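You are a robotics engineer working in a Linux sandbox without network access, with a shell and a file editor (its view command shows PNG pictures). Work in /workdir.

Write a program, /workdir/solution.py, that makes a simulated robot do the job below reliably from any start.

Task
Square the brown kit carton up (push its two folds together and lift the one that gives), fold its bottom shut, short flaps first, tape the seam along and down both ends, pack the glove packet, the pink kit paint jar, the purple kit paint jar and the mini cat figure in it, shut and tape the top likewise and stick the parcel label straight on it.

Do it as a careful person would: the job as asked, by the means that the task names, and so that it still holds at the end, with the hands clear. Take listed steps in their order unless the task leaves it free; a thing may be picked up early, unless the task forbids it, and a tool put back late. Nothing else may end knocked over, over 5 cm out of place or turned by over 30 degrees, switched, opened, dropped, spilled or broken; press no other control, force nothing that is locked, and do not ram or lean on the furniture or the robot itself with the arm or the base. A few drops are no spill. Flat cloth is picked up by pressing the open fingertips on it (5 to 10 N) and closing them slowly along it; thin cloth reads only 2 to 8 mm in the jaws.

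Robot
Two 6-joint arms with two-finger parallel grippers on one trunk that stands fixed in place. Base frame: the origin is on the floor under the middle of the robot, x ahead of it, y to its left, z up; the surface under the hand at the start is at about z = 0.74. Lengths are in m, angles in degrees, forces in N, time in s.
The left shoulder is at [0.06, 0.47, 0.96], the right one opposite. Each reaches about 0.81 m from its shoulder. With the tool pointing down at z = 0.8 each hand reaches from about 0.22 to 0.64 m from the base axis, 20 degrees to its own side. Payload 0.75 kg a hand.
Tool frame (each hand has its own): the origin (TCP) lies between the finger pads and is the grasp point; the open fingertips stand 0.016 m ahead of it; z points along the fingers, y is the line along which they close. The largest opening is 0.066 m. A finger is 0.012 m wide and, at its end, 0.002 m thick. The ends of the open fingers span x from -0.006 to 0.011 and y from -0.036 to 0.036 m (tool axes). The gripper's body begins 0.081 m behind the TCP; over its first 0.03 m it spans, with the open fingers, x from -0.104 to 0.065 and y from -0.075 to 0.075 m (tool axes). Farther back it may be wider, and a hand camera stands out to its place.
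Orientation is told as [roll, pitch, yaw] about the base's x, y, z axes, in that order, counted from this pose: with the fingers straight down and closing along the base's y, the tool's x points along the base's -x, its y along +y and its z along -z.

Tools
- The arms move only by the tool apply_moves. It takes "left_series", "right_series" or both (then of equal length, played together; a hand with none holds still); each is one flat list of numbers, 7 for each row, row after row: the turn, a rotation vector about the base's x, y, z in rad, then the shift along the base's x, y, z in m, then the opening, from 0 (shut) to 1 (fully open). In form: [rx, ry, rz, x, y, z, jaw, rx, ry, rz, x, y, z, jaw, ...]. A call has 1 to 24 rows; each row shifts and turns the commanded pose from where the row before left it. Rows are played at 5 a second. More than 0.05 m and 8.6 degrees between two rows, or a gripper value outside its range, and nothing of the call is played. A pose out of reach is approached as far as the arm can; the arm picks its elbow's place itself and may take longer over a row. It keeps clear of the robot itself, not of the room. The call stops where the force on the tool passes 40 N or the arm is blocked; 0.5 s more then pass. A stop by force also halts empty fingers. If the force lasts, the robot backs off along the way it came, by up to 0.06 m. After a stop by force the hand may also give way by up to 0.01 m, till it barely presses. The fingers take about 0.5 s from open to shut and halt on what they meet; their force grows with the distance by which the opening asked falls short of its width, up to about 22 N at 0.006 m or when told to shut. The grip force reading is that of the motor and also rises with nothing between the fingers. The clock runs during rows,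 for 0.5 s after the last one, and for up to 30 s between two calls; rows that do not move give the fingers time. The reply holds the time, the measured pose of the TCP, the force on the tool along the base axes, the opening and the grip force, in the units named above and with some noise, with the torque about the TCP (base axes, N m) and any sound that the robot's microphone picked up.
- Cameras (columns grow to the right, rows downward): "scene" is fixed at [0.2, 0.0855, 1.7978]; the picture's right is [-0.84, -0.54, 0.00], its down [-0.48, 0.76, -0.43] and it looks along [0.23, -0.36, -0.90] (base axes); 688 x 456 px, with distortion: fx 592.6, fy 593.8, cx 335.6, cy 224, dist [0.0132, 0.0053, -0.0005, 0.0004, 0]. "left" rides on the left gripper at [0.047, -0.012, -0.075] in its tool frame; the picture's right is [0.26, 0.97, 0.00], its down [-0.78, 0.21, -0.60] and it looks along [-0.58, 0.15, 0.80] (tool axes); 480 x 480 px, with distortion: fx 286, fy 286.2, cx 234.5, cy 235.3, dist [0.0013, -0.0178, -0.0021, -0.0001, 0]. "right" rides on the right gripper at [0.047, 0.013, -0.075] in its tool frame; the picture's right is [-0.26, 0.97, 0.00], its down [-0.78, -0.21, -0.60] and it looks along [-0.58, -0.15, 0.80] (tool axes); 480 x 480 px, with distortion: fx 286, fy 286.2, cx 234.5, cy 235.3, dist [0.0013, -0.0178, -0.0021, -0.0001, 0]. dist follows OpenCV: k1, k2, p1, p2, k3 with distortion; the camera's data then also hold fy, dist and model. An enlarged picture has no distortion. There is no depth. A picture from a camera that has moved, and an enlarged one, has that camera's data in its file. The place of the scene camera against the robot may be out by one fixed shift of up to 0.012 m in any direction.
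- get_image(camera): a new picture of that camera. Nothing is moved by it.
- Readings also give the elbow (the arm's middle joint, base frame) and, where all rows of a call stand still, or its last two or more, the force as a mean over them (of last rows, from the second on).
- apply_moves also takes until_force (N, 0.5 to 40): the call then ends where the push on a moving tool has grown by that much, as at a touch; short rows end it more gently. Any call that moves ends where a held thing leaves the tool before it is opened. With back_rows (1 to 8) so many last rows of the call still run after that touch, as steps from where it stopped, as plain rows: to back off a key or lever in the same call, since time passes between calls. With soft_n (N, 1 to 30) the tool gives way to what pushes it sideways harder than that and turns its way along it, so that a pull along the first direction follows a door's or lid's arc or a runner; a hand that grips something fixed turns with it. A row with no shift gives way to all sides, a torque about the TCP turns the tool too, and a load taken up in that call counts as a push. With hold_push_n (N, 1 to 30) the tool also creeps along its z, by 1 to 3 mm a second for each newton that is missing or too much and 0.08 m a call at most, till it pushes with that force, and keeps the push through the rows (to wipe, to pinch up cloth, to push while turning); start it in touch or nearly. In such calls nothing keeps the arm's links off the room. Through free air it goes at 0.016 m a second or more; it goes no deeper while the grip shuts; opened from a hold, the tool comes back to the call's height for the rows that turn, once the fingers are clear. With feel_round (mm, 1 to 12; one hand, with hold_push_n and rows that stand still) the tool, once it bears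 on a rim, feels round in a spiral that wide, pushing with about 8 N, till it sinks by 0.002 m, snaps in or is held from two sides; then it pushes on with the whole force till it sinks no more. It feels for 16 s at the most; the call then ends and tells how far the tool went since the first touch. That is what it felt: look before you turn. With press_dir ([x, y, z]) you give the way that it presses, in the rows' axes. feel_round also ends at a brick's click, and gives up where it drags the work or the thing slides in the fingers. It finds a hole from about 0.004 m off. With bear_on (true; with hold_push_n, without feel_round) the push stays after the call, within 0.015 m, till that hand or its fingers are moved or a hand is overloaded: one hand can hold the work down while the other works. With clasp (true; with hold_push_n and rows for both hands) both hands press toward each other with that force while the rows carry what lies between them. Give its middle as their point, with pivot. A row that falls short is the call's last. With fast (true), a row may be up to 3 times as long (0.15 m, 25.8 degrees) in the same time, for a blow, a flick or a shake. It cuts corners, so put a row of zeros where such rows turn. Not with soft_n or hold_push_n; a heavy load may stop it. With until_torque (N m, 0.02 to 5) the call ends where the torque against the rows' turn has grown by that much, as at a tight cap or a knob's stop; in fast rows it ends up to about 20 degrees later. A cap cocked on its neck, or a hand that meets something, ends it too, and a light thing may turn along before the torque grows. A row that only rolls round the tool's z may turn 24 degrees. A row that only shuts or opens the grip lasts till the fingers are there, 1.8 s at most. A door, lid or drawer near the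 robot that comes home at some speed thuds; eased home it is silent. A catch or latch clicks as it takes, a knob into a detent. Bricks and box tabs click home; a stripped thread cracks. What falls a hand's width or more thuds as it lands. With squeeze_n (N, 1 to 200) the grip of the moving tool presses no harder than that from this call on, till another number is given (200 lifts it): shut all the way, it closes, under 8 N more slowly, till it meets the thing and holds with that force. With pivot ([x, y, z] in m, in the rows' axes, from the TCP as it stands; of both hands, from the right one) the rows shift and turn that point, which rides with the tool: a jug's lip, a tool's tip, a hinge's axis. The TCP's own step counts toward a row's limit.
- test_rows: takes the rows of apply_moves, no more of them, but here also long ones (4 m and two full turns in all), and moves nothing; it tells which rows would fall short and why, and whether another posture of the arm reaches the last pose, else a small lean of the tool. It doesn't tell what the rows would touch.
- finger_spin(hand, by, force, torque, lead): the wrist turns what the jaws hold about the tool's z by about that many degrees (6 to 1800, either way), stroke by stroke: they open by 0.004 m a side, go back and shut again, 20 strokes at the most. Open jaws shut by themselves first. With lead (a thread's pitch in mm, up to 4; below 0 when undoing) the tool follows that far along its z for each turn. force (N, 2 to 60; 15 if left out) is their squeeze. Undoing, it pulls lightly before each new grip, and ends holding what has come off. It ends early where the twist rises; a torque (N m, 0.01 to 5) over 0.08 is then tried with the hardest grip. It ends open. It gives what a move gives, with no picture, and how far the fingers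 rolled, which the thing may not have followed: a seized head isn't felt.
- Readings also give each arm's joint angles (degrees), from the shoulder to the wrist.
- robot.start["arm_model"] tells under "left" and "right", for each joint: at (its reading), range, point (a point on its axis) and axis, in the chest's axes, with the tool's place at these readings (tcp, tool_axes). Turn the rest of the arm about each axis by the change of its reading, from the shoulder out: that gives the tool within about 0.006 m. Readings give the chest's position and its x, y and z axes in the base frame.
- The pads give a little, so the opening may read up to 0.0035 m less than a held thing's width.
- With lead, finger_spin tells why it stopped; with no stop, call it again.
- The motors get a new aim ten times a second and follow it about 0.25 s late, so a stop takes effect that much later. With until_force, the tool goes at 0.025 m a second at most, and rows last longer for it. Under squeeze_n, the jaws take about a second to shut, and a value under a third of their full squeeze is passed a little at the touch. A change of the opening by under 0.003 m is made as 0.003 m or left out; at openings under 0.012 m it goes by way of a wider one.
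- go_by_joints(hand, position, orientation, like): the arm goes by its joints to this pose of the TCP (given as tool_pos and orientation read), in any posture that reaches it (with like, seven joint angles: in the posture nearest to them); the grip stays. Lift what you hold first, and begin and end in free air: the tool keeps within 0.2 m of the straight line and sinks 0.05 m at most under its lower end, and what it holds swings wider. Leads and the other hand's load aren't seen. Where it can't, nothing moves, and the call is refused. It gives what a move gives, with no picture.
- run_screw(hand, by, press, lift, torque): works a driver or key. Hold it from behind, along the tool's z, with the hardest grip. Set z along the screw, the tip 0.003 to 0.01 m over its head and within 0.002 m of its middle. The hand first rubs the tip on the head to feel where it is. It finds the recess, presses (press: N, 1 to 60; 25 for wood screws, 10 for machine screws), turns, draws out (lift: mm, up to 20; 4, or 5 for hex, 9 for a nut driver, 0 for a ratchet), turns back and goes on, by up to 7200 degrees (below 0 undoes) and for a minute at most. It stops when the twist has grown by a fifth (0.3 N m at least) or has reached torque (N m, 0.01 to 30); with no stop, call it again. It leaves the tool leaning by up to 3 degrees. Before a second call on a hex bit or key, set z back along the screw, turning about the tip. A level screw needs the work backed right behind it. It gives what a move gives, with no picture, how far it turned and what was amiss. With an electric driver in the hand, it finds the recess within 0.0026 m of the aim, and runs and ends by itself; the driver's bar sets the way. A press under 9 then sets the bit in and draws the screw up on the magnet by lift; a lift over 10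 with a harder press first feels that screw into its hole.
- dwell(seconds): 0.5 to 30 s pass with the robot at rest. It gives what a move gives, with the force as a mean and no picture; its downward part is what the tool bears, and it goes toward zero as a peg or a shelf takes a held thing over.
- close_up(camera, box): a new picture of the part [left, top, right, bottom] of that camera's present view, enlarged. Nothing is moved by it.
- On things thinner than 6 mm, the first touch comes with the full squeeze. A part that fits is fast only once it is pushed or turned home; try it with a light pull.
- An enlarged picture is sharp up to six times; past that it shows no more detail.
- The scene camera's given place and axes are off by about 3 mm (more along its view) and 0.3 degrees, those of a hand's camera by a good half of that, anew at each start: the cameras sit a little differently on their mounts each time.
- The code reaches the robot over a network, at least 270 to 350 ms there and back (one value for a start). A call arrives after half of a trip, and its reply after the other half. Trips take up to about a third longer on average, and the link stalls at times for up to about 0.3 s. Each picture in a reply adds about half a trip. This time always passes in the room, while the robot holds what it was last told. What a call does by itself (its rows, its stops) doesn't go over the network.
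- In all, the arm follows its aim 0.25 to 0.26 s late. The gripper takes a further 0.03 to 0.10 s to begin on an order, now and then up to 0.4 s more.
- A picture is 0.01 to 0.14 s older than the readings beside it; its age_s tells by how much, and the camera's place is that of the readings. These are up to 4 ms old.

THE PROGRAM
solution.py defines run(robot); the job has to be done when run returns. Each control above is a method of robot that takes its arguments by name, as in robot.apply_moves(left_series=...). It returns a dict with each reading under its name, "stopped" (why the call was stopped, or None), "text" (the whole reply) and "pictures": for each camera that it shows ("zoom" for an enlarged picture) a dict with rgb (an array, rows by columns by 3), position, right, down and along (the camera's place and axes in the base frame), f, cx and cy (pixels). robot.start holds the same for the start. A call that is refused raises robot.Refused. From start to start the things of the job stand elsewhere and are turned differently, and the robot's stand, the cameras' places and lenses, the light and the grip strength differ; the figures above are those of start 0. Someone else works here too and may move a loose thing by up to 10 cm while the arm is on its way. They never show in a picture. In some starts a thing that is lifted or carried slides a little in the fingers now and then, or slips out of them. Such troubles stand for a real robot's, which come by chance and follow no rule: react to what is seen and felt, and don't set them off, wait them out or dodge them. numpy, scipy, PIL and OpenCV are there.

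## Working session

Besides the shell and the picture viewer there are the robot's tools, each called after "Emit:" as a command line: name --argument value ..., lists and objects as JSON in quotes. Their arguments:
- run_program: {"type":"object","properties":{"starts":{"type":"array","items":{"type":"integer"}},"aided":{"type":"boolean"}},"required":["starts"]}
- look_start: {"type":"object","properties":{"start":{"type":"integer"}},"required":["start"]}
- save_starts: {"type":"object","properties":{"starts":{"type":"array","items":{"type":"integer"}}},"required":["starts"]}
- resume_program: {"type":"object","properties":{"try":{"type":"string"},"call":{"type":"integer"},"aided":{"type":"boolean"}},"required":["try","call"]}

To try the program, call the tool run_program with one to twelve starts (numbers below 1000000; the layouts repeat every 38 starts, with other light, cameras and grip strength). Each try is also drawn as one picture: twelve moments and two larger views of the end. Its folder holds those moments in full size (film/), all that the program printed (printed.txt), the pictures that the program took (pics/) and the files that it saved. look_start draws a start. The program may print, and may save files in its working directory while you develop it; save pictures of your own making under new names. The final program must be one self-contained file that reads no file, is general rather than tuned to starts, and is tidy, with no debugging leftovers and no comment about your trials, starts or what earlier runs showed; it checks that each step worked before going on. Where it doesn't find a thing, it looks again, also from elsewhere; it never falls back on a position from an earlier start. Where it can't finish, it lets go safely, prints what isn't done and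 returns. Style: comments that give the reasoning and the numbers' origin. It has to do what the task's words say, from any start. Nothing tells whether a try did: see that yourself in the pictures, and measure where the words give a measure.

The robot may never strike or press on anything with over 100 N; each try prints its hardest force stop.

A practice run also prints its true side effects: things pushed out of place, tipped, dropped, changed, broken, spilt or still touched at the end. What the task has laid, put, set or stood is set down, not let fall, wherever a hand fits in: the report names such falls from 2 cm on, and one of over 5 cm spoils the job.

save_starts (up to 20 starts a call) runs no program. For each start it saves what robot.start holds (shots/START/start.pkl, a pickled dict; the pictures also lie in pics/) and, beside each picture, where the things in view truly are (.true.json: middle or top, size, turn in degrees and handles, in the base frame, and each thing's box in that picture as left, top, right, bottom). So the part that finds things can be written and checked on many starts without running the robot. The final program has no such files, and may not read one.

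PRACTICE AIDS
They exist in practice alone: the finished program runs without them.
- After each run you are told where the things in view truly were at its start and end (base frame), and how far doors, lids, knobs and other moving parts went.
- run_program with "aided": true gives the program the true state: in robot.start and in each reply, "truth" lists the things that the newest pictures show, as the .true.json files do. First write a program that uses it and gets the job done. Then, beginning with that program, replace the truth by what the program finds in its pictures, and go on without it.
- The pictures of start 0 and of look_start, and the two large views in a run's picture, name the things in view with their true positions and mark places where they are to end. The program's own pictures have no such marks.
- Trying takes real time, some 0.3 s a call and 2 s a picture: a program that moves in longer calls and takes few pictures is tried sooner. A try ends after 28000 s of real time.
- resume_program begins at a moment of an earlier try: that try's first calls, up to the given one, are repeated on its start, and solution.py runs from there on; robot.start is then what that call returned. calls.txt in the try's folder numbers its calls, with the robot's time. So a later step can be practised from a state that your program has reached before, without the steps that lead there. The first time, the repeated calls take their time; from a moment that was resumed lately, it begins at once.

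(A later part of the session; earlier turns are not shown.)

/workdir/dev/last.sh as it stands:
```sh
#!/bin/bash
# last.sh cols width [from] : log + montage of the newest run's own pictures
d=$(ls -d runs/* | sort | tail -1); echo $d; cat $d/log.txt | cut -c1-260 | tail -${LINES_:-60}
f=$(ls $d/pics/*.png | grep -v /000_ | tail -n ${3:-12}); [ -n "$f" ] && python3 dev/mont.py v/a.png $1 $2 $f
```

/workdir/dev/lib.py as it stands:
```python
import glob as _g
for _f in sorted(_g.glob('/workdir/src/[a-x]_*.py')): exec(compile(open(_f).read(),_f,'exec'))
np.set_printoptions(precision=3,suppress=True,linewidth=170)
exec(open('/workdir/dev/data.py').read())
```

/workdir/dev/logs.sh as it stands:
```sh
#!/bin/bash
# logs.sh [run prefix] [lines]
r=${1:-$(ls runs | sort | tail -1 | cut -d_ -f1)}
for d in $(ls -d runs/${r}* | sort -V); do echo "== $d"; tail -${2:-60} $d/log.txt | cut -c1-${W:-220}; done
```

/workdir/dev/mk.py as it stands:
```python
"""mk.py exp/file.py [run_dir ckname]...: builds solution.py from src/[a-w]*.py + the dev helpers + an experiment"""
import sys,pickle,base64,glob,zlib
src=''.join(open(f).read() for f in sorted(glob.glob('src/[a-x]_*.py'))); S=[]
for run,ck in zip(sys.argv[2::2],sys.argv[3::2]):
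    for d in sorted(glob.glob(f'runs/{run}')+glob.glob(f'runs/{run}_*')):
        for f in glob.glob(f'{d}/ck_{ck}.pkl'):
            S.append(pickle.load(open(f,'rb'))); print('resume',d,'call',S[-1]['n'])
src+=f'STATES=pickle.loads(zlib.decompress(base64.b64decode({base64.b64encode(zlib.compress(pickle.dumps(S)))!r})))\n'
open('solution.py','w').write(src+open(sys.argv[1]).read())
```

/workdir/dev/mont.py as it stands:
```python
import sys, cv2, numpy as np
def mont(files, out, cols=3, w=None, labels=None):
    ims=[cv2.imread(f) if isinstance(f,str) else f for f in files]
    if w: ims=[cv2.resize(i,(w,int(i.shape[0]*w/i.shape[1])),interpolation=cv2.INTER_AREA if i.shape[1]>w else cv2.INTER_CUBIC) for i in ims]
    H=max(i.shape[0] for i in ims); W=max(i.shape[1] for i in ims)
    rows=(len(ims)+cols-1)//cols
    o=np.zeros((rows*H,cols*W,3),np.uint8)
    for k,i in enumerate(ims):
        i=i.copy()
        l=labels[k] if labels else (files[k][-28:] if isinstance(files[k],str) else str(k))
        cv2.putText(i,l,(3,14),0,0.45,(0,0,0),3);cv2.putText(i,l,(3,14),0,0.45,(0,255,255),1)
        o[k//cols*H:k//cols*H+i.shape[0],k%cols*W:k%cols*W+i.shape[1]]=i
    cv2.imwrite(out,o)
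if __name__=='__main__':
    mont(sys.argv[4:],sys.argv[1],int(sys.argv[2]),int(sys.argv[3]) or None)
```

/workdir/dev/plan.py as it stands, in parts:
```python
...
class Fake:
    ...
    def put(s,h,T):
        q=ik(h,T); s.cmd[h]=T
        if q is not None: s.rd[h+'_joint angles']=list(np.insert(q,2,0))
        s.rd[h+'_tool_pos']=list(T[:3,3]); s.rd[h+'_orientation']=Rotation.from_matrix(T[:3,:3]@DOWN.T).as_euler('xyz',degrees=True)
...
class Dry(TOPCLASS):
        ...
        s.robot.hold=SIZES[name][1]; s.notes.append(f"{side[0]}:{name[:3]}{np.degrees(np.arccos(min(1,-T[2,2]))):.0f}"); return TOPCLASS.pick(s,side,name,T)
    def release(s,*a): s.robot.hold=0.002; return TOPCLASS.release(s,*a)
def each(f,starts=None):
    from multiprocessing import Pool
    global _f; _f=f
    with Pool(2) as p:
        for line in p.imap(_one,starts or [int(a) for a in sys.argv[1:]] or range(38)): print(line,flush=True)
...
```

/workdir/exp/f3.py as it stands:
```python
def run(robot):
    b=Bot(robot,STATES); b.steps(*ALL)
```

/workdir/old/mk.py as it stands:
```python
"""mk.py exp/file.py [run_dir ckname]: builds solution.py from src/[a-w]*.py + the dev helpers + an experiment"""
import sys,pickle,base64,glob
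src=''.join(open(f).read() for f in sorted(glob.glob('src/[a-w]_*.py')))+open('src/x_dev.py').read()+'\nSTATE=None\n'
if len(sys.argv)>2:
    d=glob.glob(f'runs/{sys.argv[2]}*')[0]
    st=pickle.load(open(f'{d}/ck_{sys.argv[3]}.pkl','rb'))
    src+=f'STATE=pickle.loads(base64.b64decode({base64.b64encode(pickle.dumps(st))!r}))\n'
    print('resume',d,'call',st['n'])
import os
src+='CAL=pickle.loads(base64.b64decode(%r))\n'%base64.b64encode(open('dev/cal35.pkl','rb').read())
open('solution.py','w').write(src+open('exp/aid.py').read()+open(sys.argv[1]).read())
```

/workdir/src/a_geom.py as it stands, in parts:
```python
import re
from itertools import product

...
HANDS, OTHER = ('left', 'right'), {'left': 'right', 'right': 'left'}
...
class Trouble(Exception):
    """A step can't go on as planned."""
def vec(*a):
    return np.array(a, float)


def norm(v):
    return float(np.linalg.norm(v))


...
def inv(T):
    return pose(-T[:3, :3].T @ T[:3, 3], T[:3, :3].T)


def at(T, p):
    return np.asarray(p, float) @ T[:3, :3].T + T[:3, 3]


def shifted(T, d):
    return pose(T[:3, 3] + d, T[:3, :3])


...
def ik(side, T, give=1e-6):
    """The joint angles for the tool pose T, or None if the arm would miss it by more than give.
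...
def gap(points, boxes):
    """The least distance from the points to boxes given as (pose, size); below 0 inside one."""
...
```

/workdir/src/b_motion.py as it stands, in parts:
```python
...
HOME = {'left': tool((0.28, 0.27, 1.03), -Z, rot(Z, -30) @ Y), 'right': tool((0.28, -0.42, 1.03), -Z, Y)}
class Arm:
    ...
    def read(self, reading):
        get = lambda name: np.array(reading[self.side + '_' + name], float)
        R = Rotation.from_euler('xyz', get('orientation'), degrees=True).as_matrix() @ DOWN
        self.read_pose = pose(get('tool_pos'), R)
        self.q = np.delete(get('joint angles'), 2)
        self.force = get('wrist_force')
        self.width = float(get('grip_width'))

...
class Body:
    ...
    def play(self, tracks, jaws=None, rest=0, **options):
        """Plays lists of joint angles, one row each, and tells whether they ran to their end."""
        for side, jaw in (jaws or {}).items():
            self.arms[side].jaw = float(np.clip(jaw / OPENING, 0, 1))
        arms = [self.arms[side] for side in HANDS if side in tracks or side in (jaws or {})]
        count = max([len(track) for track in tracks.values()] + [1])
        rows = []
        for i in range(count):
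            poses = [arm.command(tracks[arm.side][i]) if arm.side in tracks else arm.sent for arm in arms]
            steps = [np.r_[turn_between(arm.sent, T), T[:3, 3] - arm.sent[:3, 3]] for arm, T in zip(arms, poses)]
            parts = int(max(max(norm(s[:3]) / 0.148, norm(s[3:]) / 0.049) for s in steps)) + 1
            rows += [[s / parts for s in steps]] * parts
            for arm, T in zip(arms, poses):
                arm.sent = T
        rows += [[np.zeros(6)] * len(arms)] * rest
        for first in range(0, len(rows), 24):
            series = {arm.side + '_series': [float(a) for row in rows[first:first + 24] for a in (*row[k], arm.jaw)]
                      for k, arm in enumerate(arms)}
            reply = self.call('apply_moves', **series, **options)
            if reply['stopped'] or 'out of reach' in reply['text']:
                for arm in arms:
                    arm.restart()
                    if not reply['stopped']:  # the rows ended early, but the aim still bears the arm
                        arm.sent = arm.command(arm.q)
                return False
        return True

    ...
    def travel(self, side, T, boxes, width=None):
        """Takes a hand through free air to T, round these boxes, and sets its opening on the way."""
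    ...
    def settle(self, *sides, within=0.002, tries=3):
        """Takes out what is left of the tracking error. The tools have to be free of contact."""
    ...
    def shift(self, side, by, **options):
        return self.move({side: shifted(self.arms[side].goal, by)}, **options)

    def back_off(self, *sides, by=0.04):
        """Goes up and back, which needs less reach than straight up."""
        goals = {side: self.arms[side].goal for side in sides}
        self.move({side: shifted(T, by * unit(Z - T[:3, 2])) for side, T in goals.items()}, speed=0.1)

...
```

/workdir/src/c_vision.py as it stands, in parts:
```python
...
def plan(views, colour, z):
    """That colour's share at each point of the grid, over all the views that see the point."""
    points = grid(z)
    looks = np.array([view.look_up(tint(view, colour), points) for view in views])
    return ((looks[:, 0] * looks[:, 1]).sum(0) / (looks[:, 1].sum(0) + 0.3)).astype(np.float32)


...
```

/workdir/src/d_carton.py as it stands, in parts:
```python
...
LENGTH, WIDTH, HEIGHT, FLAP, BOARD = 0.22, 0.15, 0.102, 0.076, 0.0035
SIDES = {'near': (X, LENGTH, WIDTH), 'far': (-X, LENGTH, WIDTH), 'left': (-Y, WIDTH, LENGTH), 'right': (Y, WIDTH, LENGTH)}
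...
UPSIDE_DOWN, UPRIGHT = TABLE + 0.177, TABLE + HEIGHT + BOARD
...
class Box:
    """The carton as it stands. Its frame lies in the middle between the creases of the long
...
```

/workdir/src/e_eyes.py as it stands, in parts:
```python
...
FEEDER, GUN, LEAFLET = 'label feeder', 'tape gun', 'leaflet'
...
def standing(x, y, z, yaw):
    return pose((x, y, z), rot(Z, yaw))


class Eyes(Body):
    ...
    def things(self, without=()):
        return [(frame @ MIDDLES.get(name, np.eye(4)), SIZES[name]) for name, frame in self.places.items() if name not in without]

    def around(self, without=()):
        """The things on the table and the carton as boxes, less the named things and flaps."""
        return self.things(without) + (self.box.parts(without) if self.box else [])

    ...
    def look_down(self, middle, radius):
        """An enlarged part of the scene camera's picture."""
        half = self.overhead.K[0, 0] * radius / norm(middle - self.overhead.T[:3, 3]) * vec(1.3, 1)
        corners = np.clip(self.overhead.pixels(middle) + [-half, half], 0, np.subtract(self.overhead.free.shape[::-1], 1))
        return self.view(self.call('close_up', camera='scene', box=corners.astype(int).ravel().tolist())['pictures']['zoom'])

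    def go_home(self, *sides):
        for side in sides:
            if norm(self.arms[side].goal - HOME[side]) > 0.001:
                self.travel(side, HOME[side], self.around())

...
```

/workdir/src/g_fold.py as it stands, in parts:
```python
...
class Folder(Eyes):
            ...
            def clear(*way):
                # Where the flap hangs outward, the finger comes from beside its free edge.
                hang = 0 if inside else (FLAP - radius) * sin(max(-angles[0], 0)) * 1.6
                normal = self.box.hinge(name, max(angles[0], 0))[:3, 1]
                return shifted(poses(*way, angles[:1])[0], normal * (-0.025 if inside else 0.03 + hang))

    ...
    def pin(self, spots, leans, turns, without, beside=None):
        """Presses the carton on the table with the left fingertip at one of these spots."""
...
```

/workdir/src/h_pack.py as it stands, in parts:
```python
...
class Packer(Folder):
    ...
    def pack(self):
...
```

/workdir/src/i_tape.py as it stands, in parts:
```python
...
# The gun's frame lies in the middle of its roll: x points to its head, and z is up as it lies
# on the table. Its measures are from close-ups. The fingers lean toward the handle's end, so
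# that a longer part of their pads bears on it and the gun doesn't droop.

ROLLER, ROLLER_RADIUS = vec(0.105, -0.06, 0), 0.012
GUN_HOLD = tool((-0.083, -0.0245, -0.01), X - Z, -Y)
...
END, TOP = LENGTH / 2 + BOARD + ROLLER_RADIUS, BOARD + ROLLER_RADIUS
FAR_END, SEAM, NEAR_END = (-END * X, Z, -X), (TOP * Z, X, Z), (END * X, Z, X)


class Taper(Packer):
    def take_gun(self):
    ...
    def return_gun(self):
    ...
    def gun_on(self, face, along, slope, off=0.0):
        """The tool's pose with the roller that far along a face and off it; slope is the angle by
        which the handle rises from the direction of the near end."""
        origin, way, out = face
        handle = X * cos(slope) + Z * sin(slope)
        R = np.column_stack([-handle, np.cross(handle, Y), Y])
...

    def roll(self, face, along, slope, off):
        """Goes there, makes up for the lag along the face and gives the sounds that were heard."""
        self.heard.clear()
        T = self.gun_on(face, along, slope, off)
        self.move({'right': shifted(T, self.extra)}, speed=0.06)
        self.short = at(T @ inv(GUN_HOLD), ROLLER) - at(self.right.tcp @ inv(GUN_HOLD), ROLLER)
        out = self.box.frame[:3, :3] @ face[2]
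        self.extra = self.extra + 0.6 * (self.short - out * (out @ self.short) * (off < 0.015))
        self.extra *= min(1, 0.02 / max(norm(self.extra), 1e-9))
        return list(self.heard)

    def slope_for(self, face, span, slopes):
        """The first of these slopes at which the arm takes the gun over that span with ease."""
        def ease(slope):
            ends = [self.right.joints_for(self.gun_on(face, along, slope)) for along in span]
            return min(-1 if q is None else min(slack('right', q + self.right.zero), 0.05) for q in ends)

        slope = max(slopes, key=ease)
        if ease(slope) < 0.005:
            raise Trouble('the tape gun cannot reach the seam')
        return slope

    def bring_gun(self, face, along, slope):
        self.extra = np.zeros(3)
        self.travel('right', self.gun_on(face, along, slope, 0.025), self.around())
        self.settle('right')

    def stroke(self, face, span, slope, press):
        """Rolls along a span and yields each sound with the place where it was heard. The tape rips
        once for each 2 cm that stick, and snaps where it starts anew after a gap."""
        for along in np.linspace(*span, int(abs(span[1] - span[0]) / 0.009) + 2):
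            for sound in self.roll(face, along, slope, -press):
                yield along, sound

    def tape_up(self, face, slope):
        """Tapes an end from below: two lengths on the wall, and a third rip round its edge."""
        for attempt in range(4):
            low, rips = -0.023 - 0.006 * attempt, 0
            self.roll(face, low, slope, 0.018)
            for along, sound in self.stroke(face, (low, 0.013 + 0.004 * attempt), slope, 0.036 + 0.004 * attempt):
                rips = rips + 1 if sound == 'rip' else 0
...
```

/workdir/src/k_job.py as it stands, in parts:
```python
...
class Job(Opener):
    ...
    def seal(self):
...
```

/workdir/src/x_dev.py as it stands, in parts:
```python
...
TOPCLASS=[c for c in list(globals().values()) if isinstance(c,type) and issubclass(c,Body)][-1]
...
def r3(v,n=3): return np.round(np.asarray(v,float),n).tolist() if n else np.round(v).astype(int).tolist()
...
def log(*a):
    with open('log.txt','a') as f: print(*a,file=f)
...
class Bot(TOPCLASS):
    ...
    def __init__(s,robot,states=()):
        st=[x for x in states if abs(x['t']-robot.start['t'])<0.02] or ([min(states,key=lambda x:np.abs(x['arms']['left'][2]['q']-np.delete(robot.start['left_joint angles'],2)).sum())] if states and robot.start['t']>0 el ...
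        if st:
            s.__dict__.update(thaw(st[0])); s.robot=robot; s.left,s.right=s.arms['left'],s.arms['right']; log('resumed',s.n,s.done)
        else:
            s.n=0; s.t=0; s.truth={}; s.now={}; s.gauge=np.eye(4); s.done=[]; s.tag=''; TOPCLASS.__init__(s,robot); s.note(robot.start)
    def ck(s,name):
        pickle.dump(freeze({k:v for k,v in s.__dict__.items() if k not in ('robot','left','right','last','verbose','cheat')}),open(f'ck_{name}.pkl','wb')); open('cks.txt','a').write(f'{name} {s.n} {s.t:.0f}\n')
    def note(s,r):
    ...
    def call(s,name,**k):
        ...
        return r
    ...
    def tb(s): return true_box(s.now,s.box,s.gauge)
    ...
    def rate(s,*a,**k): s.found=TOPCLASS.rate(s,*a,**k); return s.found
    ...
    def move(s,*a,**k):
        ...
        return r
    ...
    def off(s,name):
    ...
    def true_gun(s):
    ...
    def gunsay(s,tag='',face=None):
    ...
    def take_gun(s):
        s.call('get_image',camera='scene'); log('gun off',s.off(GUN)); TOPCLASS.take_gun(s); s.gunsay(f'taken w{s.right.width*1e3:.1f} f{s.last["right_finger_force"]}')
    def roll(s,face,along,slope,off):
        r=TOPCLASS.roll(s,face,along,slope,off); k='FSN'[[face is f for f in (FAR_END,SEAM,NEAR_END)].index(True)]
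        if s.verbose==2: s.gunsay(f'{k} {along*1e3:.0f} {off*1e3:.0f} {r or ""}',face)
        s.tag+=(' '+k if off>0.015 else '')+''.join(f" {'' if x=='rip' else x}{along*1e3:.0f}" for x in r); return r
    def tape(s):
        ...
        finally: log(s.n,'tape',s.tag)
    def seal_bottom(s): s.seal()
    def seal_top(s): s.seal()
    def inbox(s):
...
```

```bash
cd /workdir; W=200 dev/last.sh 2 640 2
```

```text
runs/088_start1
resumed 327 ['survey', 'clear_table', 'square_up', 'shut_bottom', 'fold_long', 'find_box', 'take_gun', 'hold_seam']
329 -95 15  lag[1, 3, -2] [-98, -4, 8] in hand [-1, 3, 1] [6, 4, -6] box [1, 1, 0]
330 -95 5  lag[4, 4, 4] [-98, -4, 4] in hand [-3, 2, 1] [7, 4, -4] box [1, 1, 0]
331 -95 0  lag[4, 3, 3] [-98, -9, -1] in hand [-1, 3, 0] [6, 3, -6] box [1, 1, 0]
332 -95 -4  lag[2, 1, 7] [-100, -7, -2] in hand [-2, 1, 0] [7, 2, 0] box [1, 1, 0]
335 -80 -4 ['rip'] lag[0, 4, 7] [-85, -2, -1] in hand [-1, 1, 0] [6, 2, -2] box [1, 1, 0]
338 -65 -4 ['rip'] lag[0, 4, 7] [-68, -3, -1] in hand [1, 1, -1] [6, 1, -2] box [1, 1, 0]
342 -45 -4 ['rip'] lag[1, 4, 7] [-49, -2, -1] in hand [-1, 1, 0] [6, 2, -1] box [1, 1, 0]
346 -25 -4 ['rip'] lag[0, 4, 7] [-30, -2, -1] in hand [-1, 1, 0] [6, 4, 0] box [1, 1, 0]
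347 -20 -4  lag[0, 5, 7] [-24, -1, -1] in hand [-2, 1, 0] [6, 2, 0] box [1, 1, 0]
349 -10 -8 ['rip'] lag[-1, 4, 10] [-15, -1, -1] in hand [-1, 1, 0] [5, 3, 1] box [1, 1, 0]
353 5 -8  lag[0, 5, 10] [2, 5, -2] in hand [-2, -1, 0] [6, 3, 6] box [1, 1, 0]
364 30 -8 ['rip'] lag[-1, 5, 10] [27, 5, -2] in hand [1, -1, 0] [5, 1, 6] box [1, 0, 0]
367 45 -8 ['rip'] lag[-1, 4, 10] [41, 5, -2] in hand [1, -1, -1] [6, 2, 7] box [1, 1, 0]
371 65 -8 ['rip'] lag[-1, 4, 10] [62, 5, -2] in hand [1, -1, 0] [6, 2, 5] box [1, 1, 0]
375 85 -8 ['rip'] lag[0, 4, 9] [83, 5, -2] in hand [0, -1, -1] [5, 1, 5] box [1, 1, 0]
379 105 -8 ['rip'] lag[-2, 4, 10] [102, 5, -2] in hand [0, -1, -1] [5, 1, 6] box [1, 1, 0]
381 115 -8  lag[-2, 4, 9] [112, 4, -2] in hand [0, -1, -1] [4, 1, 6] box [1, 1, 0]
383 30 12  lag[0, 4, 4] [28, 6, 8] in hand [-1, -1, -1] [5, 1, 7] box [1, 1, 0]
384 5 12  lag[2, 3, 4] [4, 5, 8] in hand [-1, -2, -1] [5, 0, 7] box [1, 1, 0]
385 5 0  lag[5, 3, -4] [-5, 7, 0] in hand [1, -2, -1] [5, 1, 8] box [1, 0, 0]
386 5 -6  lag[7, 4, -3] [-5, 7, 2] in hand [0, -2, -3] [4, -5, 8] box [1, 0, 0]
387 5 -12 ['rip'] lag[9, 6, -1] [-4, 9, 1] in hand [2, -3, -3] [3, -8, 9] box [1, 0, 0]
388 5 -18  lag[9, 5, -2] [-13, 11, 2] in hand [2, -4, -6] [0, -18, 12] box [1, 0, 0]
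391 -8 -18 ['rip'] lag[7, 4, 4] [-26, 10, 1] in hand [3, -4, -7] [0, -20, 12] box [0, 0, 0]
397 -32 -18 ['rip'] lag[6, 5, 4] [-51, 12, 3] in hand [4, -5, -7] [-2, -21, 13] box [0, 0, 0]
404 -60 -18  lag[7, 4, 4] [-79, 12, 2] in hand [4, -5, -7] [-1, -21, 15] box [0, 0, 0]
405 -60 15  lag[0, 3, 3] [-76, 16, 27] in hand [4, -5, -8] [-3, -22, 15] box [0, 0, 0]
410 65 35 ['snap'] lag[1, 3, -2] [51, 11, 48] in hand [4, -5, -7] [-1, -20, 14] box [0, 1, 0]
422  [391, -129, 917] h137.5 sk2.6 n91 f95 l90 r90 d[1, 5],0
```

View /workdir/v/a.png

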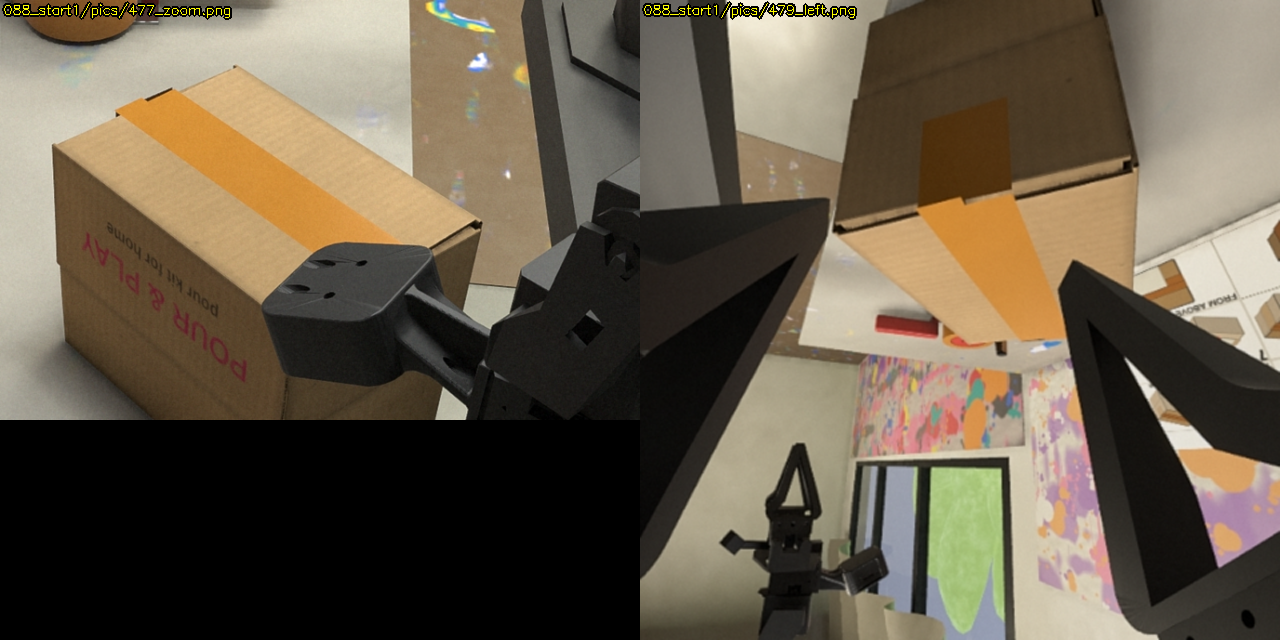

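```bash
cd /workdir
python3 - <<'E'
s=open('src/i_tape.py').read()
s=s.replace("""# on the table. Its measures are from close-ups. The fingers lean toward the handle's end, so
# that a longer part of their pads bears on it and the gun doesn't droop.
""","""# on the table. Its measures are from close-ups. The fingers lean by 45 degrees, so that a
# longer part of their pads bears on the handle and the gun doesn't droop. The hand's camera is
# toward the roll: that way the wrist can turn the gun from one end of the carton to the other.
""")
a=s.index("    def roll(self")
s=s[:a]+'''    def roll(self, face, along, slope, off):
        """Goes there, makes up for the lag along the face and gives the sounds that were heard."""
        T = self.gun_on(face, along, slope, off)
        self.move({'right': shifted(T, self.extra)}, speed=0.06)
        if self.right.width < 0.015:
            raise Trouble('the tape gun has slipped out of the fingers')
        short = at(T @ inv(GUN_HOLD), ROLLER) - at(self.right.tcp @ inv(GUN_HOLD), ROLLER)
        out = self.box.frame[:3, :3] @ face[2]
        self.bearing = -out @ short
        self.extra = self.extra + 0.6 * (short + out * self.bearing * (off < 0.01))
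        self.extra *= min(1, 0.02 / max(norm(self.extra), 1e-9))
        sounds, self.heard = self.heard, []
        return sounds

    def stroke(self, face, span, slope, press):
        """Rolls along a span and yields each sound with the place where it was heard."""
        for along in np.linspace(*span, int(abs(span[1] - span[0]) / 0.009) + 2):
            for sound in self.roll(face, along, slope, -press):
                yield along, sound

    def slope_for(self, face, slopes):
        """The flatter the gun points at a wall, the less the push turns it in the jaws."""
        def room(slope):
            path = [self.gun_on(face, along, slope) for along in (0.02, -0.055)]
            return self.rate('right', [path], self.things(), self.right.width, [HOME['left']], 0.015)[0]

        return max(slopes, key=room)

    def tape_up(self, slope):
        """Tapes up the far end: three rips on the wall, and a fourth round its edge."""
        for press in (0.018, 0.023, 0.028, 0.033):
            rips = 0
            self.roll(FAR_END, -0.052, slope, 0.015)
            for along, sound in self.stroke(FAR_END, (-0.052, press + 0.025), slope, press):
                rips = rips + 1 if sound == 'rip' else 0
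                if rips == 4:
                    return self.roll(FAR_END, along + 0.025, slope - 5, -0.01)
            self.roll(FAR_END, 0.045, slope, 0.02)
        raise Trouble('the tape does not stick to the far end')

    def tape_seam(self, start, end):
        """Goes back and presses harder from where the tape snapped or stayed silent."""
        for attempt, bearing in enumerate((0.007, 0.009, 0.011, 0.013)):
            good = start
            sounds = self.roll(SEAM, start, UPRIGHT_GUN, -0.004)
            press = np.clip(0.004 + bearing - self.bearing, 0, 0.016)
            if attempt or 'snap' not in sounds:
                for along, sound in self.stroke(SEAM, (start, end), UPRIGHT_GUN, press):
                    if along > good + 0.04 or sound == 'snap' and (along > start + 0.01 or not attempt):
                        break
                    good = along
                else:
                    if good > end - 0.032:
                        return
            start = max(good - 0.035, -0.1)
            self.shift('right', 0.022 * Z)
            self.roll(SEAM, start, UPRIGHT_GUN, 0.012)
        raise Trouble('the tape does not stick to the seam')

    def tape_down(self, slope):
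        """Takes the strip on down the near end. The gun yields downward under the push, so that
        grows only till the tape is heard, which has to be before the roller has sunk by 2 cm."""
        for attempt, start in enumerate((0.003, 0.01, -0.005, 0.017)):
            if attempt:
                self.roll(NEAR_END, 0.045, slope, 0.015)
                self.roll(SEAM, 0.075, UPRIGHT_GUN, 0.015)
                self.tape_seam(0.075, 0.115, patch=True)
            self.roll(SEAM, 0.115, UPRIGHT_GUN, 0.012)
            sounds = self.roll(NEAR_END, 0.03, slope, 0.012) + self.roll(NEAR_END, start, slope, 0.012)
            for press in (0, 0.006, 0.012, 0.018, 0.024):
                sounds += self.roll(NEAR_END, start, slope, -press)
                if sounds:
                    break
            for _, sound in self.stroke(NEAR_END, (start, -0.06), slope, max(press, 0.012) + 0.004):
                sounds.append(sound)
                if len(sounds) == 3:
                    break
            self.shift('right', 0.03 * self.box.frame[:3, 0], speed=0.06)
            if sounds == ['rip'] * 3:
                return
        raise Trouble('the tape does not stick to the near end')

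    def tape(self):
        """Lays one strip up the far end, along the seam and down the near end. Its way is checked
        by ear: it rips once for each 2 cm that stick, and snaps where it starts anew after a gap."""
        first, last = self.slope_for(FAR_END, (142, 135, 128, 121)), self.slope_for(NEAR_END, (25, 31, 37))
        self.extra = np.zeros(3)
        self.travel('right', self.gun_on(FAR_END, -0.052, first, 0.025), self.around())
        self.settle('right')
        self.tape_up(first)
        self.roll(SEAM, -0.1, 110, 0.025)
        self.roll(SEAM, -0.092, UPRIGHT_GUN, 0.012)
        self.tape_seam(-0.092, 0)
        # The tape and the roller now hold the flaps, and the left hand can give up the seam.
        self.back_off('left', by=0.05)
        self.pin([vec(x, -0.058, BOARD) for x in (0.03, 0.06)], (20, 35, 45), range(0, 360, 45), SIDES,
                 [self.gun_on(SEAM, x, UPRIGHT_GUN) for x in (0, 0.05, 0.12)] + [self.gun_on(NEAR_END, -0.05, last)])
        self.tape_seam(0, 0.115)
        self.tape_down(last)
        # The blade cuts the tape once the roller is 9 cm from the last place where it sticks.
        self.roll(NEAR_END, 0.09, last + 10, 0.035)
        self.back_off('left', by=0.05)


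'''
s=s.replace("""    def tape_seam(self, start, end):
        \"\"\"Goes back and presses harder from where the tape snapped or stayed silent.\"\"\"
        for attempt, bearing in enumerate((0.007, 0.009, 0.011, 0.013)):
            good = start
            sounds = self.roll(SEAM, start, UPRIGHT_GUN, -0.004)
            press = np.clip(0.004 + bearing - self.bearing, 0, 0.016)
            if attempt or 'snap' not in sounds:
                for along, sound in self.stroke(SEAM, (start, end), UPRIGHT_GUN, press):
                    if along > good + 0.04 or sound == 'snap' and (along > start + 0.01 or not attempt):
                        break
                    good = along
                else:
                    if good > end - 0.032:
                        return
            start = max(good - 0.035, -0.1)
""","""    def tape_seam(self, start, end, patch=False):
        \"\"\"Goes back and presses harder from where the tape snapped or stayed silent. Such a patch
        begins with a snap of its own.\"\"\"
        for bearing in (0.007, 0.009, 0.011, 0.013):
            good = start
            sounds = [(start, sound) for sound in self.roll(SEAM, start, UPRIGHT_GUN, -0.005)]
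            press = np.clip(0.005 + bearing - self.bearing, 0.002, 0.016)
            for along, sound in chain(sounds, self.stroke(SEAM, (start, end), UPRIGHT_GUN, press)):
                if along > good + 0.04 or sound == 'snap' and not (patch and along < start + 0.01):
                    break
                good = along
            else:
                if good > end - 0.032:
                    return
            start, patch = max(good - 0.035, -0.1), True
""")
s=s.replace("""FAR_END, SEAM, NEAR_END = (-END * X, Z, -X), (TOP * Z, X, Z), (END * X, Z, X)
""","""FAR_END, SEAM, NEAR_END = (-END * X, Z, -X), (TOP * Z, X, Z), (END * X, Z, X)
UPRIGHT_GUN = 80  # at this slope the fingers are right over the roller
""")
open('src/i_tape.py','w').write(s)
s=open('src/a_geom.py').read().replace("from itertools import product","from itertools import chain, product"); open('src/a_geom.py','w').write(s)
E
cat /tmp/p4.py
```

```text
exec(open('/workdir/dev/plan.py').read())
def f(b):
    b.clear_table(); b.notes.clear()
    if b.start in (3,30,28,34,29): b.box=Tube(standing(0.35,-0.19,TABLE,-90)@pose(-LEDGE*vec(1,1,0)),80)
    else: b.square_up()
    b.notes.clear()
    for n in 'shut_bottom seal flip fill shut_top seal take_label stick_label'.split(): getattr(b,n)()
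    b.notes=[n for n in b.notes if ':' not in n and int(re.findall(r'-?\d+$',n)[0])<8]
each(f)
```

```bash
cd /workdir; python3 - <<'E'
s=open('src/i_tape.py').read()
s=s.replace("for attempt, start in enumerate((0.003, 0.01, -0.005, 0.017)):","for attempt, (start, end) in enumerate(((0.003, 0.115), (0.01, 0.125), (-0.005, 0.11), (0.017, 0.125))):")
s=s.replace("self.tape_seam(0.075, 0.115, patch=True)\n            self.roll(SEAM, 0.115, UPRIGHT_GUN, 0.012)","self.tape_seam(0.075, end, patch=True)\n            self.roll(SEAM, end, UPRIGHT_GUN, 0.012)")
s=s.replace("if good > end - 0.032:","if good > end - 0.036:")
open('src/i_tape.py','w').write(s)
s=open('dev/plan.py').read()
s=s.replace("    def release(s,*a)","    def take_gun(s): s.robot.hold=0.022; TOPCLASS.take_gun(s)\n    def return_gun(s): TOPCLASS.return_gun(s); s.robot.hold=0.002\n    def release(s,*a)")
open('dev/plan.py','w').write(s)
E
cat > /tmp/g3.py <<'E'
exec(open('/workdir/dev/plan.py').read())
def f(b):
    b.places={k:v for k,v in b.places.items() if k in (LEAFLET,FEEDER,GUN)}; P0=dict(b.places); out=[]
    for T in ((0.38,-0.15,137),(0.38,-0.16,130),(0.365,-0.15,132),(0.36,-0.135,132)):
      for z in (UPSIDE_DOWN,UPRIGHT):
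        b.places=dict(P0); b.box=Box(standing(*T[:2],z,T[2])); b.box.flaps.update(near=90,far=90)
        if z==UPRIGHT: b.box.flaps.update(left=-55,right=-55)
        b.notes.clear()
        for h in HANDS: b.arms[h].aim=ik(h,HOME[h]); b.arms[h].sent=HOME[h]; b.robot.put(h,HOME[h]); b.arms[h].load=np.zeros((0,3)); b.arms[h].read(b.robot.rd)
        try:
            sl=(b.slope_for(FAR_END, (142, 135, 128, 121)), b.slope_for(NEAR_END, (25, 31, 37))); b.seal(); out.append(f"{T} {z:.2f} {sl} "+' '.join(b.notes))
        except Trouble as e: out.append(f"{T} {z:.2f} {e} {' '.join(b.notes)}")
    b.notes=[]; return '\n'+'\n'.join(out)
each(f)
E
OMP_NUM_THREADS=1 python3 /tmp/g3.py 34 29 28 30
```

```text
34  
(0.38, -0.15, 137) 0.92 (135, 25) bend.l3 bend.r4 hold_s.l30 pin.l18
(0.38, -0.15, 137) 0.85 (121, 25) bend.l3 bend.r4 hold_s.l30 pin.l18
(0.38, -0.16, 130) 0.92 (142, 25) bend.l3 bend.r4 hold_s.l30 pin.l18
(0.38, -0.16, 130) 0.85 (135, 25) bend.l3 bend.r4 hold_s.l30 pin.l18
(0.365, -0.15, 132) 0.92 (142, 25) bend.l3 bend.r4 hold_s.l30 pin.l18
(0.365, -0.15, 132) 0.85 (135, 25) bend.l3 bend.r4 hold_s.l30 pin.l18
(0.36, -0.135, 132) 0.92 the right hand cannot reach [0.17 0.09 1.14] bend.l3 bend.r4 hold_s.l30 pin.l18
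(0.36, -0.135, 132) 0.85 (135, 25) bend.l3 bend.r4 hold_s.l30 pin.l18 [699 calls 3088 rows 22s]
29  
(0.38, -0.15, 137) 0.92 (142, 25) bend.l3 bend.r4 hold_s.l30 pin.l18
(0.38, -0.15, 137) 0.85 (142, 25) bend.l3 bend.r4 hold_s.l30 pin.l18
(0.38, -0.16, 130) 0.92 (142, 25) bend.l3 bend.r4 hold_s.l30 pin.l18
(0.38, -0.16, 130) 0.85 (142, 25) bend.l3 bend.r4 hold_s.l30 pin.l18
(0.365, -0.15, 132) 0.92 (142, 25) bend.l3 bend.r4 hold_s.l30 pin.l18
(0.365, -0.15, 132) 0.85 (142, 25) bend.l3 bend.r4 hold_s.l30 pin.l18
(0.36, -0.135, 132) 0.92 the right hand cannot reach [0.17 0.09 1.14] bend.l3 bend.r4 hold_s.l30 pin.l18
(0.36, -0.135, 132) 0.85 (142, 25) bend.l3 bend.r4 hold_s.l30 pin.l18 [697 calls 2971 rows 20s]
28  
(0.38, -0.15, 137) 0.92 (142, 25) bend.l3 bend.r4 hold_s.l30 pin.l18
(0.38, -0.15, 137) 0.85 (142, 25) bend.l3 bend.r4 hold_s.l30 pin.l18
(0.38, -0.16, 130) 0.92 (142, 25) bend.l3 bend.r4 hold_s.l30 pin.l18
(0.38, -0.16, 130) 0.85 (142, 25) bend.l3 bend.r4 hold_s.l30 pin.l18
(0.365, -0.15, 132) 0.92 (142, 25) bend.l3 bend.r4 hold_s.l30 pin.l18
(0.365, -0.15, 132) 0.85 (142, 25) bend.l3 bend.r4 hold_s.l30 pin.l18
(0.36, -0.135, 132) 0.92 the right hand cannot reach [0.17 0.09 1.14] bend.l3 bend.r4 hold_s.l30 pin.l18
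(0.36, -0.135, 132) 0.85 (142, 25) bend.l3 bend.r4 hold_s.l30 pin.l18 [696 calls 2959 rows 20s]
30  
(0.38, -0.15, 137) 0.92 (135, 25) bend.l3 bend.r4 hold_s.l30 pin.l18
(0.38, -0.15, 137) 0.85 (128, 25) bend.l3 bend.r4 hold_s.l30 pin.l18
(0.38, -0.16, 130) 0.92 (142, 25) bend.l3 bend.r4 hold_s.l30 pin.l18
(0.38, -0.16, 130) 0.85 (135, 25) bend.l3 bend.r4 hold_s.l30 pin.l18
(0.365, -0.15, 132) 0.92 (142, 25) bend.l3 bend.r4 hold_s.l30 pin.l18
(0.365, -0.15, 132) 0.85 (142, 25) bend.l3 bend.r4 hold_s.l30 pin.l18
(0.36, -0.135, 132) 0.92 the right hand cannot reach [0.17 0.09 1.14] bend.l3 bend.r4 hold_s.l30 pin.l18
(0.36, -0.135, 132) 0.85 (142, 25) bend.l3 bend.r4 hold_s.l30 pin.l18 [681 calls 2872 rows 20s]
```

```bash
cd /workdir; sed -i 's/^TAPING = .*/TAPING = (0.375, -0.16, 131)/' src/k_job.py; sed -i 's/self.roll(NEAR_END, 0.09, last + 10, 0.035)/self.roll(NEAR_END, 0.095, last + 20, 0.02)/' src/i_tape.py
python3 - <<'E'
s=open('/workdir/src/x_dev.py').read()
s=s.replace("""s.tag+=(' '+k if off>0.015 else '')+''.join(f" {'' if x=='rip' else x}{along*1e3:.0f}" for x in r); return r""","""s.tag+=(' '+k if off>0.01 and s.tag[-1:]!=k else '')+''.join(f" {'' if x=='rip' else x}{along*1e3:.0f}" for x in r)
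        if r and 'red tape gun' in s.now and s.tb(): G=s.true_gun(); s.lat=getattr(s,'lat',[])+[(at(inv(s.tb().frame),at(G,ROLLER))[1]*1e3,s.inhand[2])]
        return r""")
s=s.replace("""        s.tag=''
        try: TOPCLASS.tape(s)
        finally: log(s.n,'tape',s.tag)""","""        s.tag=''; s.lat=[]
        try: TOPCLASS.tape(s)
        finally: log(s.n,'tape',s.tag,*(['| lat,rot',r3(np.min(s.lat,0),0),r3(np.max(s.lat,0),0)] if s.lat else []))""")
s=s.replace("""s.call('get_image',camera='scene'); log('gun off',s.off(GUN)); TOPCLASS.take_gun(s); s.gunsay(f'taken w{s.right.width*1e3:.1f} f{s.last["right_finger_force"]}')""","""TOPCLASS.take_gun(s); s.call('get_image',camera='scene'); s.true_gun() is not None and log(s.n,f'gun w{s.right.width*1e3:.1f} f{s.last["right_finger_force"]}',r3(s.inhand,0))""")
s=s.replace("    def seal_bottom(s)","    def pack(s): TOPCLASS.pack(s); s.go_home(*HANDS); s.look_down(s.box.frame[:3,3],0.15); s.inbox()\n    def seal_bottom(s)")
open('/workdir/src/x_dev.py','w').write(s)
E
python3 dev/mk.py exp/f3.py 083_start1 shut_bottom 084_start7 shut_bottom
```

```text
resume runs/083_start1 call 247
resume runs/084_start7 call 316
```

Emit:
resume_program --try "084_start7" --call 316 --aided true

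```text
start 7: the program ran to its end; ended at 627 s after 29 calls; force stops 0; side effects: pk gun is still touched; picture: runs/089_start7/film.png
truly, at the start (base frame, m): brown kit carton middle [0.417, -0.251, 0.742], turned -78.0 degrees; glove packet middle [0.494, -0.038, 0.753], turned 94.0 degrees; brown kit carton inside top [0.374, -0.26, 0.818], turned -78.0 degrees; kit paint jar middle [0.52, 0.164, 0.765], turned -27.0 degrees; kit paint jar middle [0.619, -0.094, 0.765], turned -123.0 degrees; mini cat figure middle [0.375, 0.024, 0.778], turned 122.0 degrees; parcel label middle [0.617, 0.068, 0.815], turned -84.0 degrees; brown kit carton left wall middle [0.41, -0.217, 0.748], turned to 2.0 degrees (shut 90.0, open 0.0); brown kit carton left bottom flap middle [0.327, -0.234, 0.748], turned to 0.0 degrees (shut 90.0, open 0.0); brown kit carton front bottom flap middle [0.33, -0.269, 0.742], turned to 0.0 degrees (shut 90.0, open 0.0); brown kit carton back wall middle [0.448, -0.398, 0.751], turned to 178.0 degrees (shut 90.0, open 0.0); brown kit carton back bottom flap middle [0.361, -0.416, 0.751], turned to 0.0 degrees (shut 90.0, open 0.0); brown kit carton left top flap middle [0.493, -0.199, 0.748], turned to 0.0 degrees (shut 90.0, open 0.0); brown kit carton front top flap middle [0.504, -0.233, 0.742], turned to 0.0 degrees (shut 90.0, open 0.0); brown kit carton back top flap middle [0.535, -0.38, 0.751], turned to 0.0 degrees (shut 90.0, open 0.0); red tape gun middle [0.487, -0.636, 0.769], turned -10.0 degrees
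truly, at the end (base frame, m): brown kit carton middle [0.323, -0.2, 0.866], turned -43.0 degrees; glove packet middle [0.6, 0.35, 0.753], turned -151.0 degrees; brown kit carton inside top [0.375, -0.143, 0.911], turned -43.0 degrees; kit paint jar middle [0.37, 0.375, 0.765], turned 12.0 degrees; kit paint jar middle [0.453, 0.303, 0.765], turned 26.0 degrees; mini cat figure middle [0.453, 0.377, 0.778], turned 145.0 degrees; parcel label middle [0.617, 0.068, 0.815], turned -84.0 degrees; red tape gun middle [0.487, -0.633, 0.837], turned -7.0 degrees; brown kit carton left wall middle [0.295, -0.069, 0.866], turned to 88.4 degrees (shut 90.0, open 0.0); brown kit carton left bottom flap middle [0.322, -0.096, 0.913], turned to 90.1 degrees (shut 90.0, open 0.0); brown kit carton back bottom flap middle [0.41, -0.111, 0.941], turned to 50.6 degrees (shut 90.0, open 0.0); brown kit carton right wall middle [0.459, -0.221, 0.866], turned to 88.4 degrees (shut 90.0, open 0.0); brown kit carton left top flap middle [0.295, -0.069, 0.782], turned to -0.2 degrees (shut 90.0, open 0.0); brown kit carton back wall middle [0.43, -0.09, 0.866], turned to 91.6 degrees (shut 90.0, open 0.0)
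truly, parts that move: brown kit carton left wall turns from 90 (shut) to 0 (open) degrees: 2 at the start, 2 to 135 on the way, 88.4 at the end; brown kit carton left bottom flap turns from 90 (shut) to 0 (open) degrees: 0 at the start, 0 to 149.7 on the way, 90.1 at the end; brown kit carton front bottom flap turns from 90 (shut) to 0 (open) degrees: 0 at the start, -7.3 to 90.3 on the way, 52.8 at the end; brown kit carton back wall turns from 90 (shut) to 0 (open) degrees: 178 at the start, 45 to 178 on the way, 91.6 at the end; brown kit carton back bottom flap turns from 90 (shut) to 0 (open) degrees: 0 at the start, -4.1 to 87.3 on the way, 50.6 at the end; brown kit carton left top flap turns from 90 (shut) to 0 (open) degrees: 0 at the start, -0.2 to 2.1 on the way, -0.2 at the end; brown kit carton front top flap turns from 90 (shut) to 0 (open) degrees: 0 at the start, -2.6 to 6.5 on the way, 2 at the end; brown kit carton back top flap turns from 90 (shut) to 0 (open) degrees: 0 at the start, -0.7 to 3.6 on the way, 0.3 at the end
```

```bash
cd /workdir; W=260 dev/logs.sh
```

```text
== runs/089_start7
resumed 316 ['survey', 'clear_table', 'square_up', 'shut_bottom']
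316 best seal>fold_long>bend left [0.0, -40.0, -20.0, -0.6] 4
316 best seal>fold_long>bend right [0.0, -40.0, 270.0, 0.0] 4
335 seal [388, -142, 917] h137.4 sk1.6 n90 f93 l51 r53 d[2, 4],3
ERROR seal_bottom KeyError('right_finger_force') seal_bottom>seal>take_gun TOPCLASS.take_gun(s); s.call('get_image',camera='scene'); s.true_gun() is not None and log(s.n,f'gun w{s.right.width*1e3:.1f} f{s.last["right_finger_force"]}',r3(s.inhand,0))
```

```bash
cd /workdir; sed -i 's/ f{s.last\["right_finger_force"\]}//' src/x_dev.py; python3 dev/mk.py exp/f3.py 083_start1 shut_bottom 084_start7 shut_bottom
```

```text
resume runs/083_start1 call 247
resume runs/084_start7 call 316
```

Emit:
resume_program --try "084_start7" --call 316 --aided true

```text
start 7: the program ran to its end; ended at 815 s after 171 calls; force stops 0; side effects: kit carton back bottom is still touched; pk gun is still touched; picture: runs/090_start7/film.png
truly, at the start (base frame, m): brown kit carton middle [0.417, -0.251, 0.742], turned -78.0 degrees; glove packet middle [0.494, -0.038, 0.753], turned 94.0 degrees; brown kit carton inside top [0.374, -0.26, 0.818], turned -78.0 degrees; kit paint jar middle [0.52, 0.164, 0.765], turned -27.0 degrees; kit paint jar middle [0.619, -0.094, 0.765], turned -123.0 degrees; mini cat figure middle [0.375, 0.024, 0.778], turned 122.0 degrees; parcel label middle [0.617, 0.068, 0.815], turned -84.0 degrees; brown kit carton left wall middle [0.41, -0.217, 0.748], turned to 2.0 degrees (shut 90.0, open 0.0); brown kit carton left bottom flap middle [0.327, -0.234, 0.748], turned to 0.0 degrees (shut 90.0, open 0.0); brown kit carton front bottom flap middle [0.33, -0.269, 0.742], turned to 0.0 degrees (shut 90.0, open 0.0); brown kit carton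 back wall middle [0.448, -0.398, 0.751], turned to 178.0 degrees (shut 90.0, open 0.0); brown kit carton back bottom flap middle [0.361, -0.416, 0.751], turned to 0.0 degrees (shut 90.0, open 0.0); brown kit carton left top flap middle [0.493, -0.199, 0.748], turned to 0.0 degrees (shut 90.0, open 0.0); brown kit carton front top flap middle [0.504, -0.233, 0.742], turned to 0.0 degrees (shut 90.0, open 0.0); brown kit carton back top flap middle [0.535, -0.38, 0.751], turned to 0.0 degrees (shut 90.0, open 0.0); red tape gun middle [0.487, -0.636, 0.769], turned -10.0 degrees
truly, at the end (base frame, m): brown kit carton middle [0.356, -0.213, 0.866], turned -34.0 degrees; glove packet middle [0.6, 0.35, 0.753], turned -151.0 degrees; brown kit carton inside top [0.399, -0.149, 0.911], turned -34.0 degrees; kit paint jar middle [0.37, 0.375, 0.765], turned 12.0 degrees; kit paint jar middle [0.453, 0.303, 0.765], turned 26.0 degrees; mini cat figure middle [0.453, 0.377, 0.778], turned 145.0 degrees; parcel label middle [0.617, 0.068, 0.815], turned -84.0 degrees; brown kit carton left bottom flap middle [0.338, -0.11, 0.913], turned to 90.3 degrees (shut 90.0, open 0.0); red tape gun middle [0.372, -0.147, 1.094], turned -60.0 degrees; brown kit carton back bottom flap middle [0.422, -0.119, 0.917], turned to 90.3 degrees (shut 90.0, open 0.0); brown kit carton back wall middle [0.444, -0.087, 0.866], turned to 91.2 degrees (shut 90.0, open 0.0); brown kit carton left wall middle [0.307, -0.088, 0.866], turned to 88.8 degrees (shut 90.0, open 0.0); brown kit carton front bottom flap middle [0.377, -0.181, 0.917], turned to 90.2 degrees (shut 90.0, open 0.0); brown kit carton right bottom flap middle [0.462, -0.19, 0.911], turned to 93.3 degrees (shut 90.0, open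 0.0); brown kit carton left top flap middle [0.307, -0.088, 0.782], turned to -0.2 degrees (shut 90.0, open 0.0); brown kit carton back top flap middle [0.444, -0.087, 0.778], turned to -0.2 degrees (shut 90.0, open 0.0)
truly, parts that move: brown kit carton left wall turns from 90 (shut) to 0 (open) degrees: 2 at the start, 2 to 89.6 on the way, 88.8 at the end; brown kit carton left bottom flap turns from 90 (shut) to 0 (open) degrees: 0 at the start, 0 to 91.3 on the way, 90.3 at the end; brown kit carton front bottom flap turns from 90 (shut) to 0 (open) degrees: 0 at the start, -1.4 to 90.4 on the way, 90.2 at the end; brown kit carton back wall turns from 90 (shut) to 0 (open) degrees: 178 at the start, 90.4 to 178 on the way, 91.2 at the end; brown kit carton back bottom flap turns from 90 (shut) to 0 (open) degrees: 0 at the start, -1.1 to 90.4 on the way, 90.3 at the end; brown kit carton left top flap turns from 90 (shut) to 0 (open) degrees: 0 at the start, -0.2 to 0 on the way, -0.2 at the end; brown kit carton front top flap turns from 90 (shut) to 0 (open) degrees: 0 at the start, -0.1 to 4.2 on the way, 1.1 at the end; brown kit carton back top flap turns from 90 (shut) to 0 (open) degrees: 0 at the start, -2.3 to 3 on the way, -0.2 at the end
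```

```bash
cd /workdir; W=260 dev/logs.sh
```

```text
== runs/090_start7
resumed 316 ['survey', 'clear_table', 'square_up', 'shut_bottom']
316 best seal>fold_long>bend left [0.0, -40.0, -20.0, -0.6] 4
316 best seal>fold_long>bend right [0.0, -40.0, 270.0, 0.0] 4
335 seal [389, -144, 917] h137.2 sk0.6 n90 f93 l50 r53 d[4, 3],3
343 gun w21.8 [-1, 4, 0]
427 !!  row 1 (right ): the arm was blocked seal>tape>tape_down>stroke>roll
486 tape  F -35 -26 -9 17 S -50 S -100 -83 -67 -50 -25 0 27 35 53 62 80 97 S N S 40 S 14 22 39 56 74 S snap39 39 56 73 S | lat,rot [-12, -2] [10, 2]
TROUBLE seal_bottom Trouble('the tape does not stick to the seam') seal_bottom>seal>tape>tape>tape_down>tape_seam 
```

```bash
cd /workdir; ls runs/090_start7/film; python3 dev/mont.py v/a.png 2 640 $(ls runs/090_start7/film/*.png | tail -4); sed -n 75,115p runs/090_start7/calls.txt | tr '\n' ' ' | sed 's/apply_moves//g'
```

```text
00_569s.png
01_601s.png
02_625s.png
03_625s.png
04_658s.png
05_694s.png
06_731s.png
07_770s.png
08_812s.png
09_812s.png
10_814s.png
11_815s.png
75 144.2 s  76 145.3 s  77 146.4 s  78 147.4 s  79 147.7 s get_image 80 149.4 s  81 150.5 s  82 151.5 s  83 152.6 s  84 154.0 s  85 155.0 s  86 156.2 s  87 159.1 s  88 160.5 s  89 165.5 s  90 167.1 s  91 168.2 s  92 169.3 s  93 170.5 s  94 172.0 s  95 173.0 s  96 174.1 s  97 175.8 s  98 181.7 s  99 183.1 s  100 184.3 s  101 184.7 s get_image 102 185.9 s  103 187.4 s  104 190.0 s  105 191.7 s  106 197.5 s  107 201.4 s  108 203.0 s  109 204.4 s  110 206.0 s  111 207.1 s  112 208.3 s  113 210.0 s  114 213.4 s  115 216.8 s  
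```

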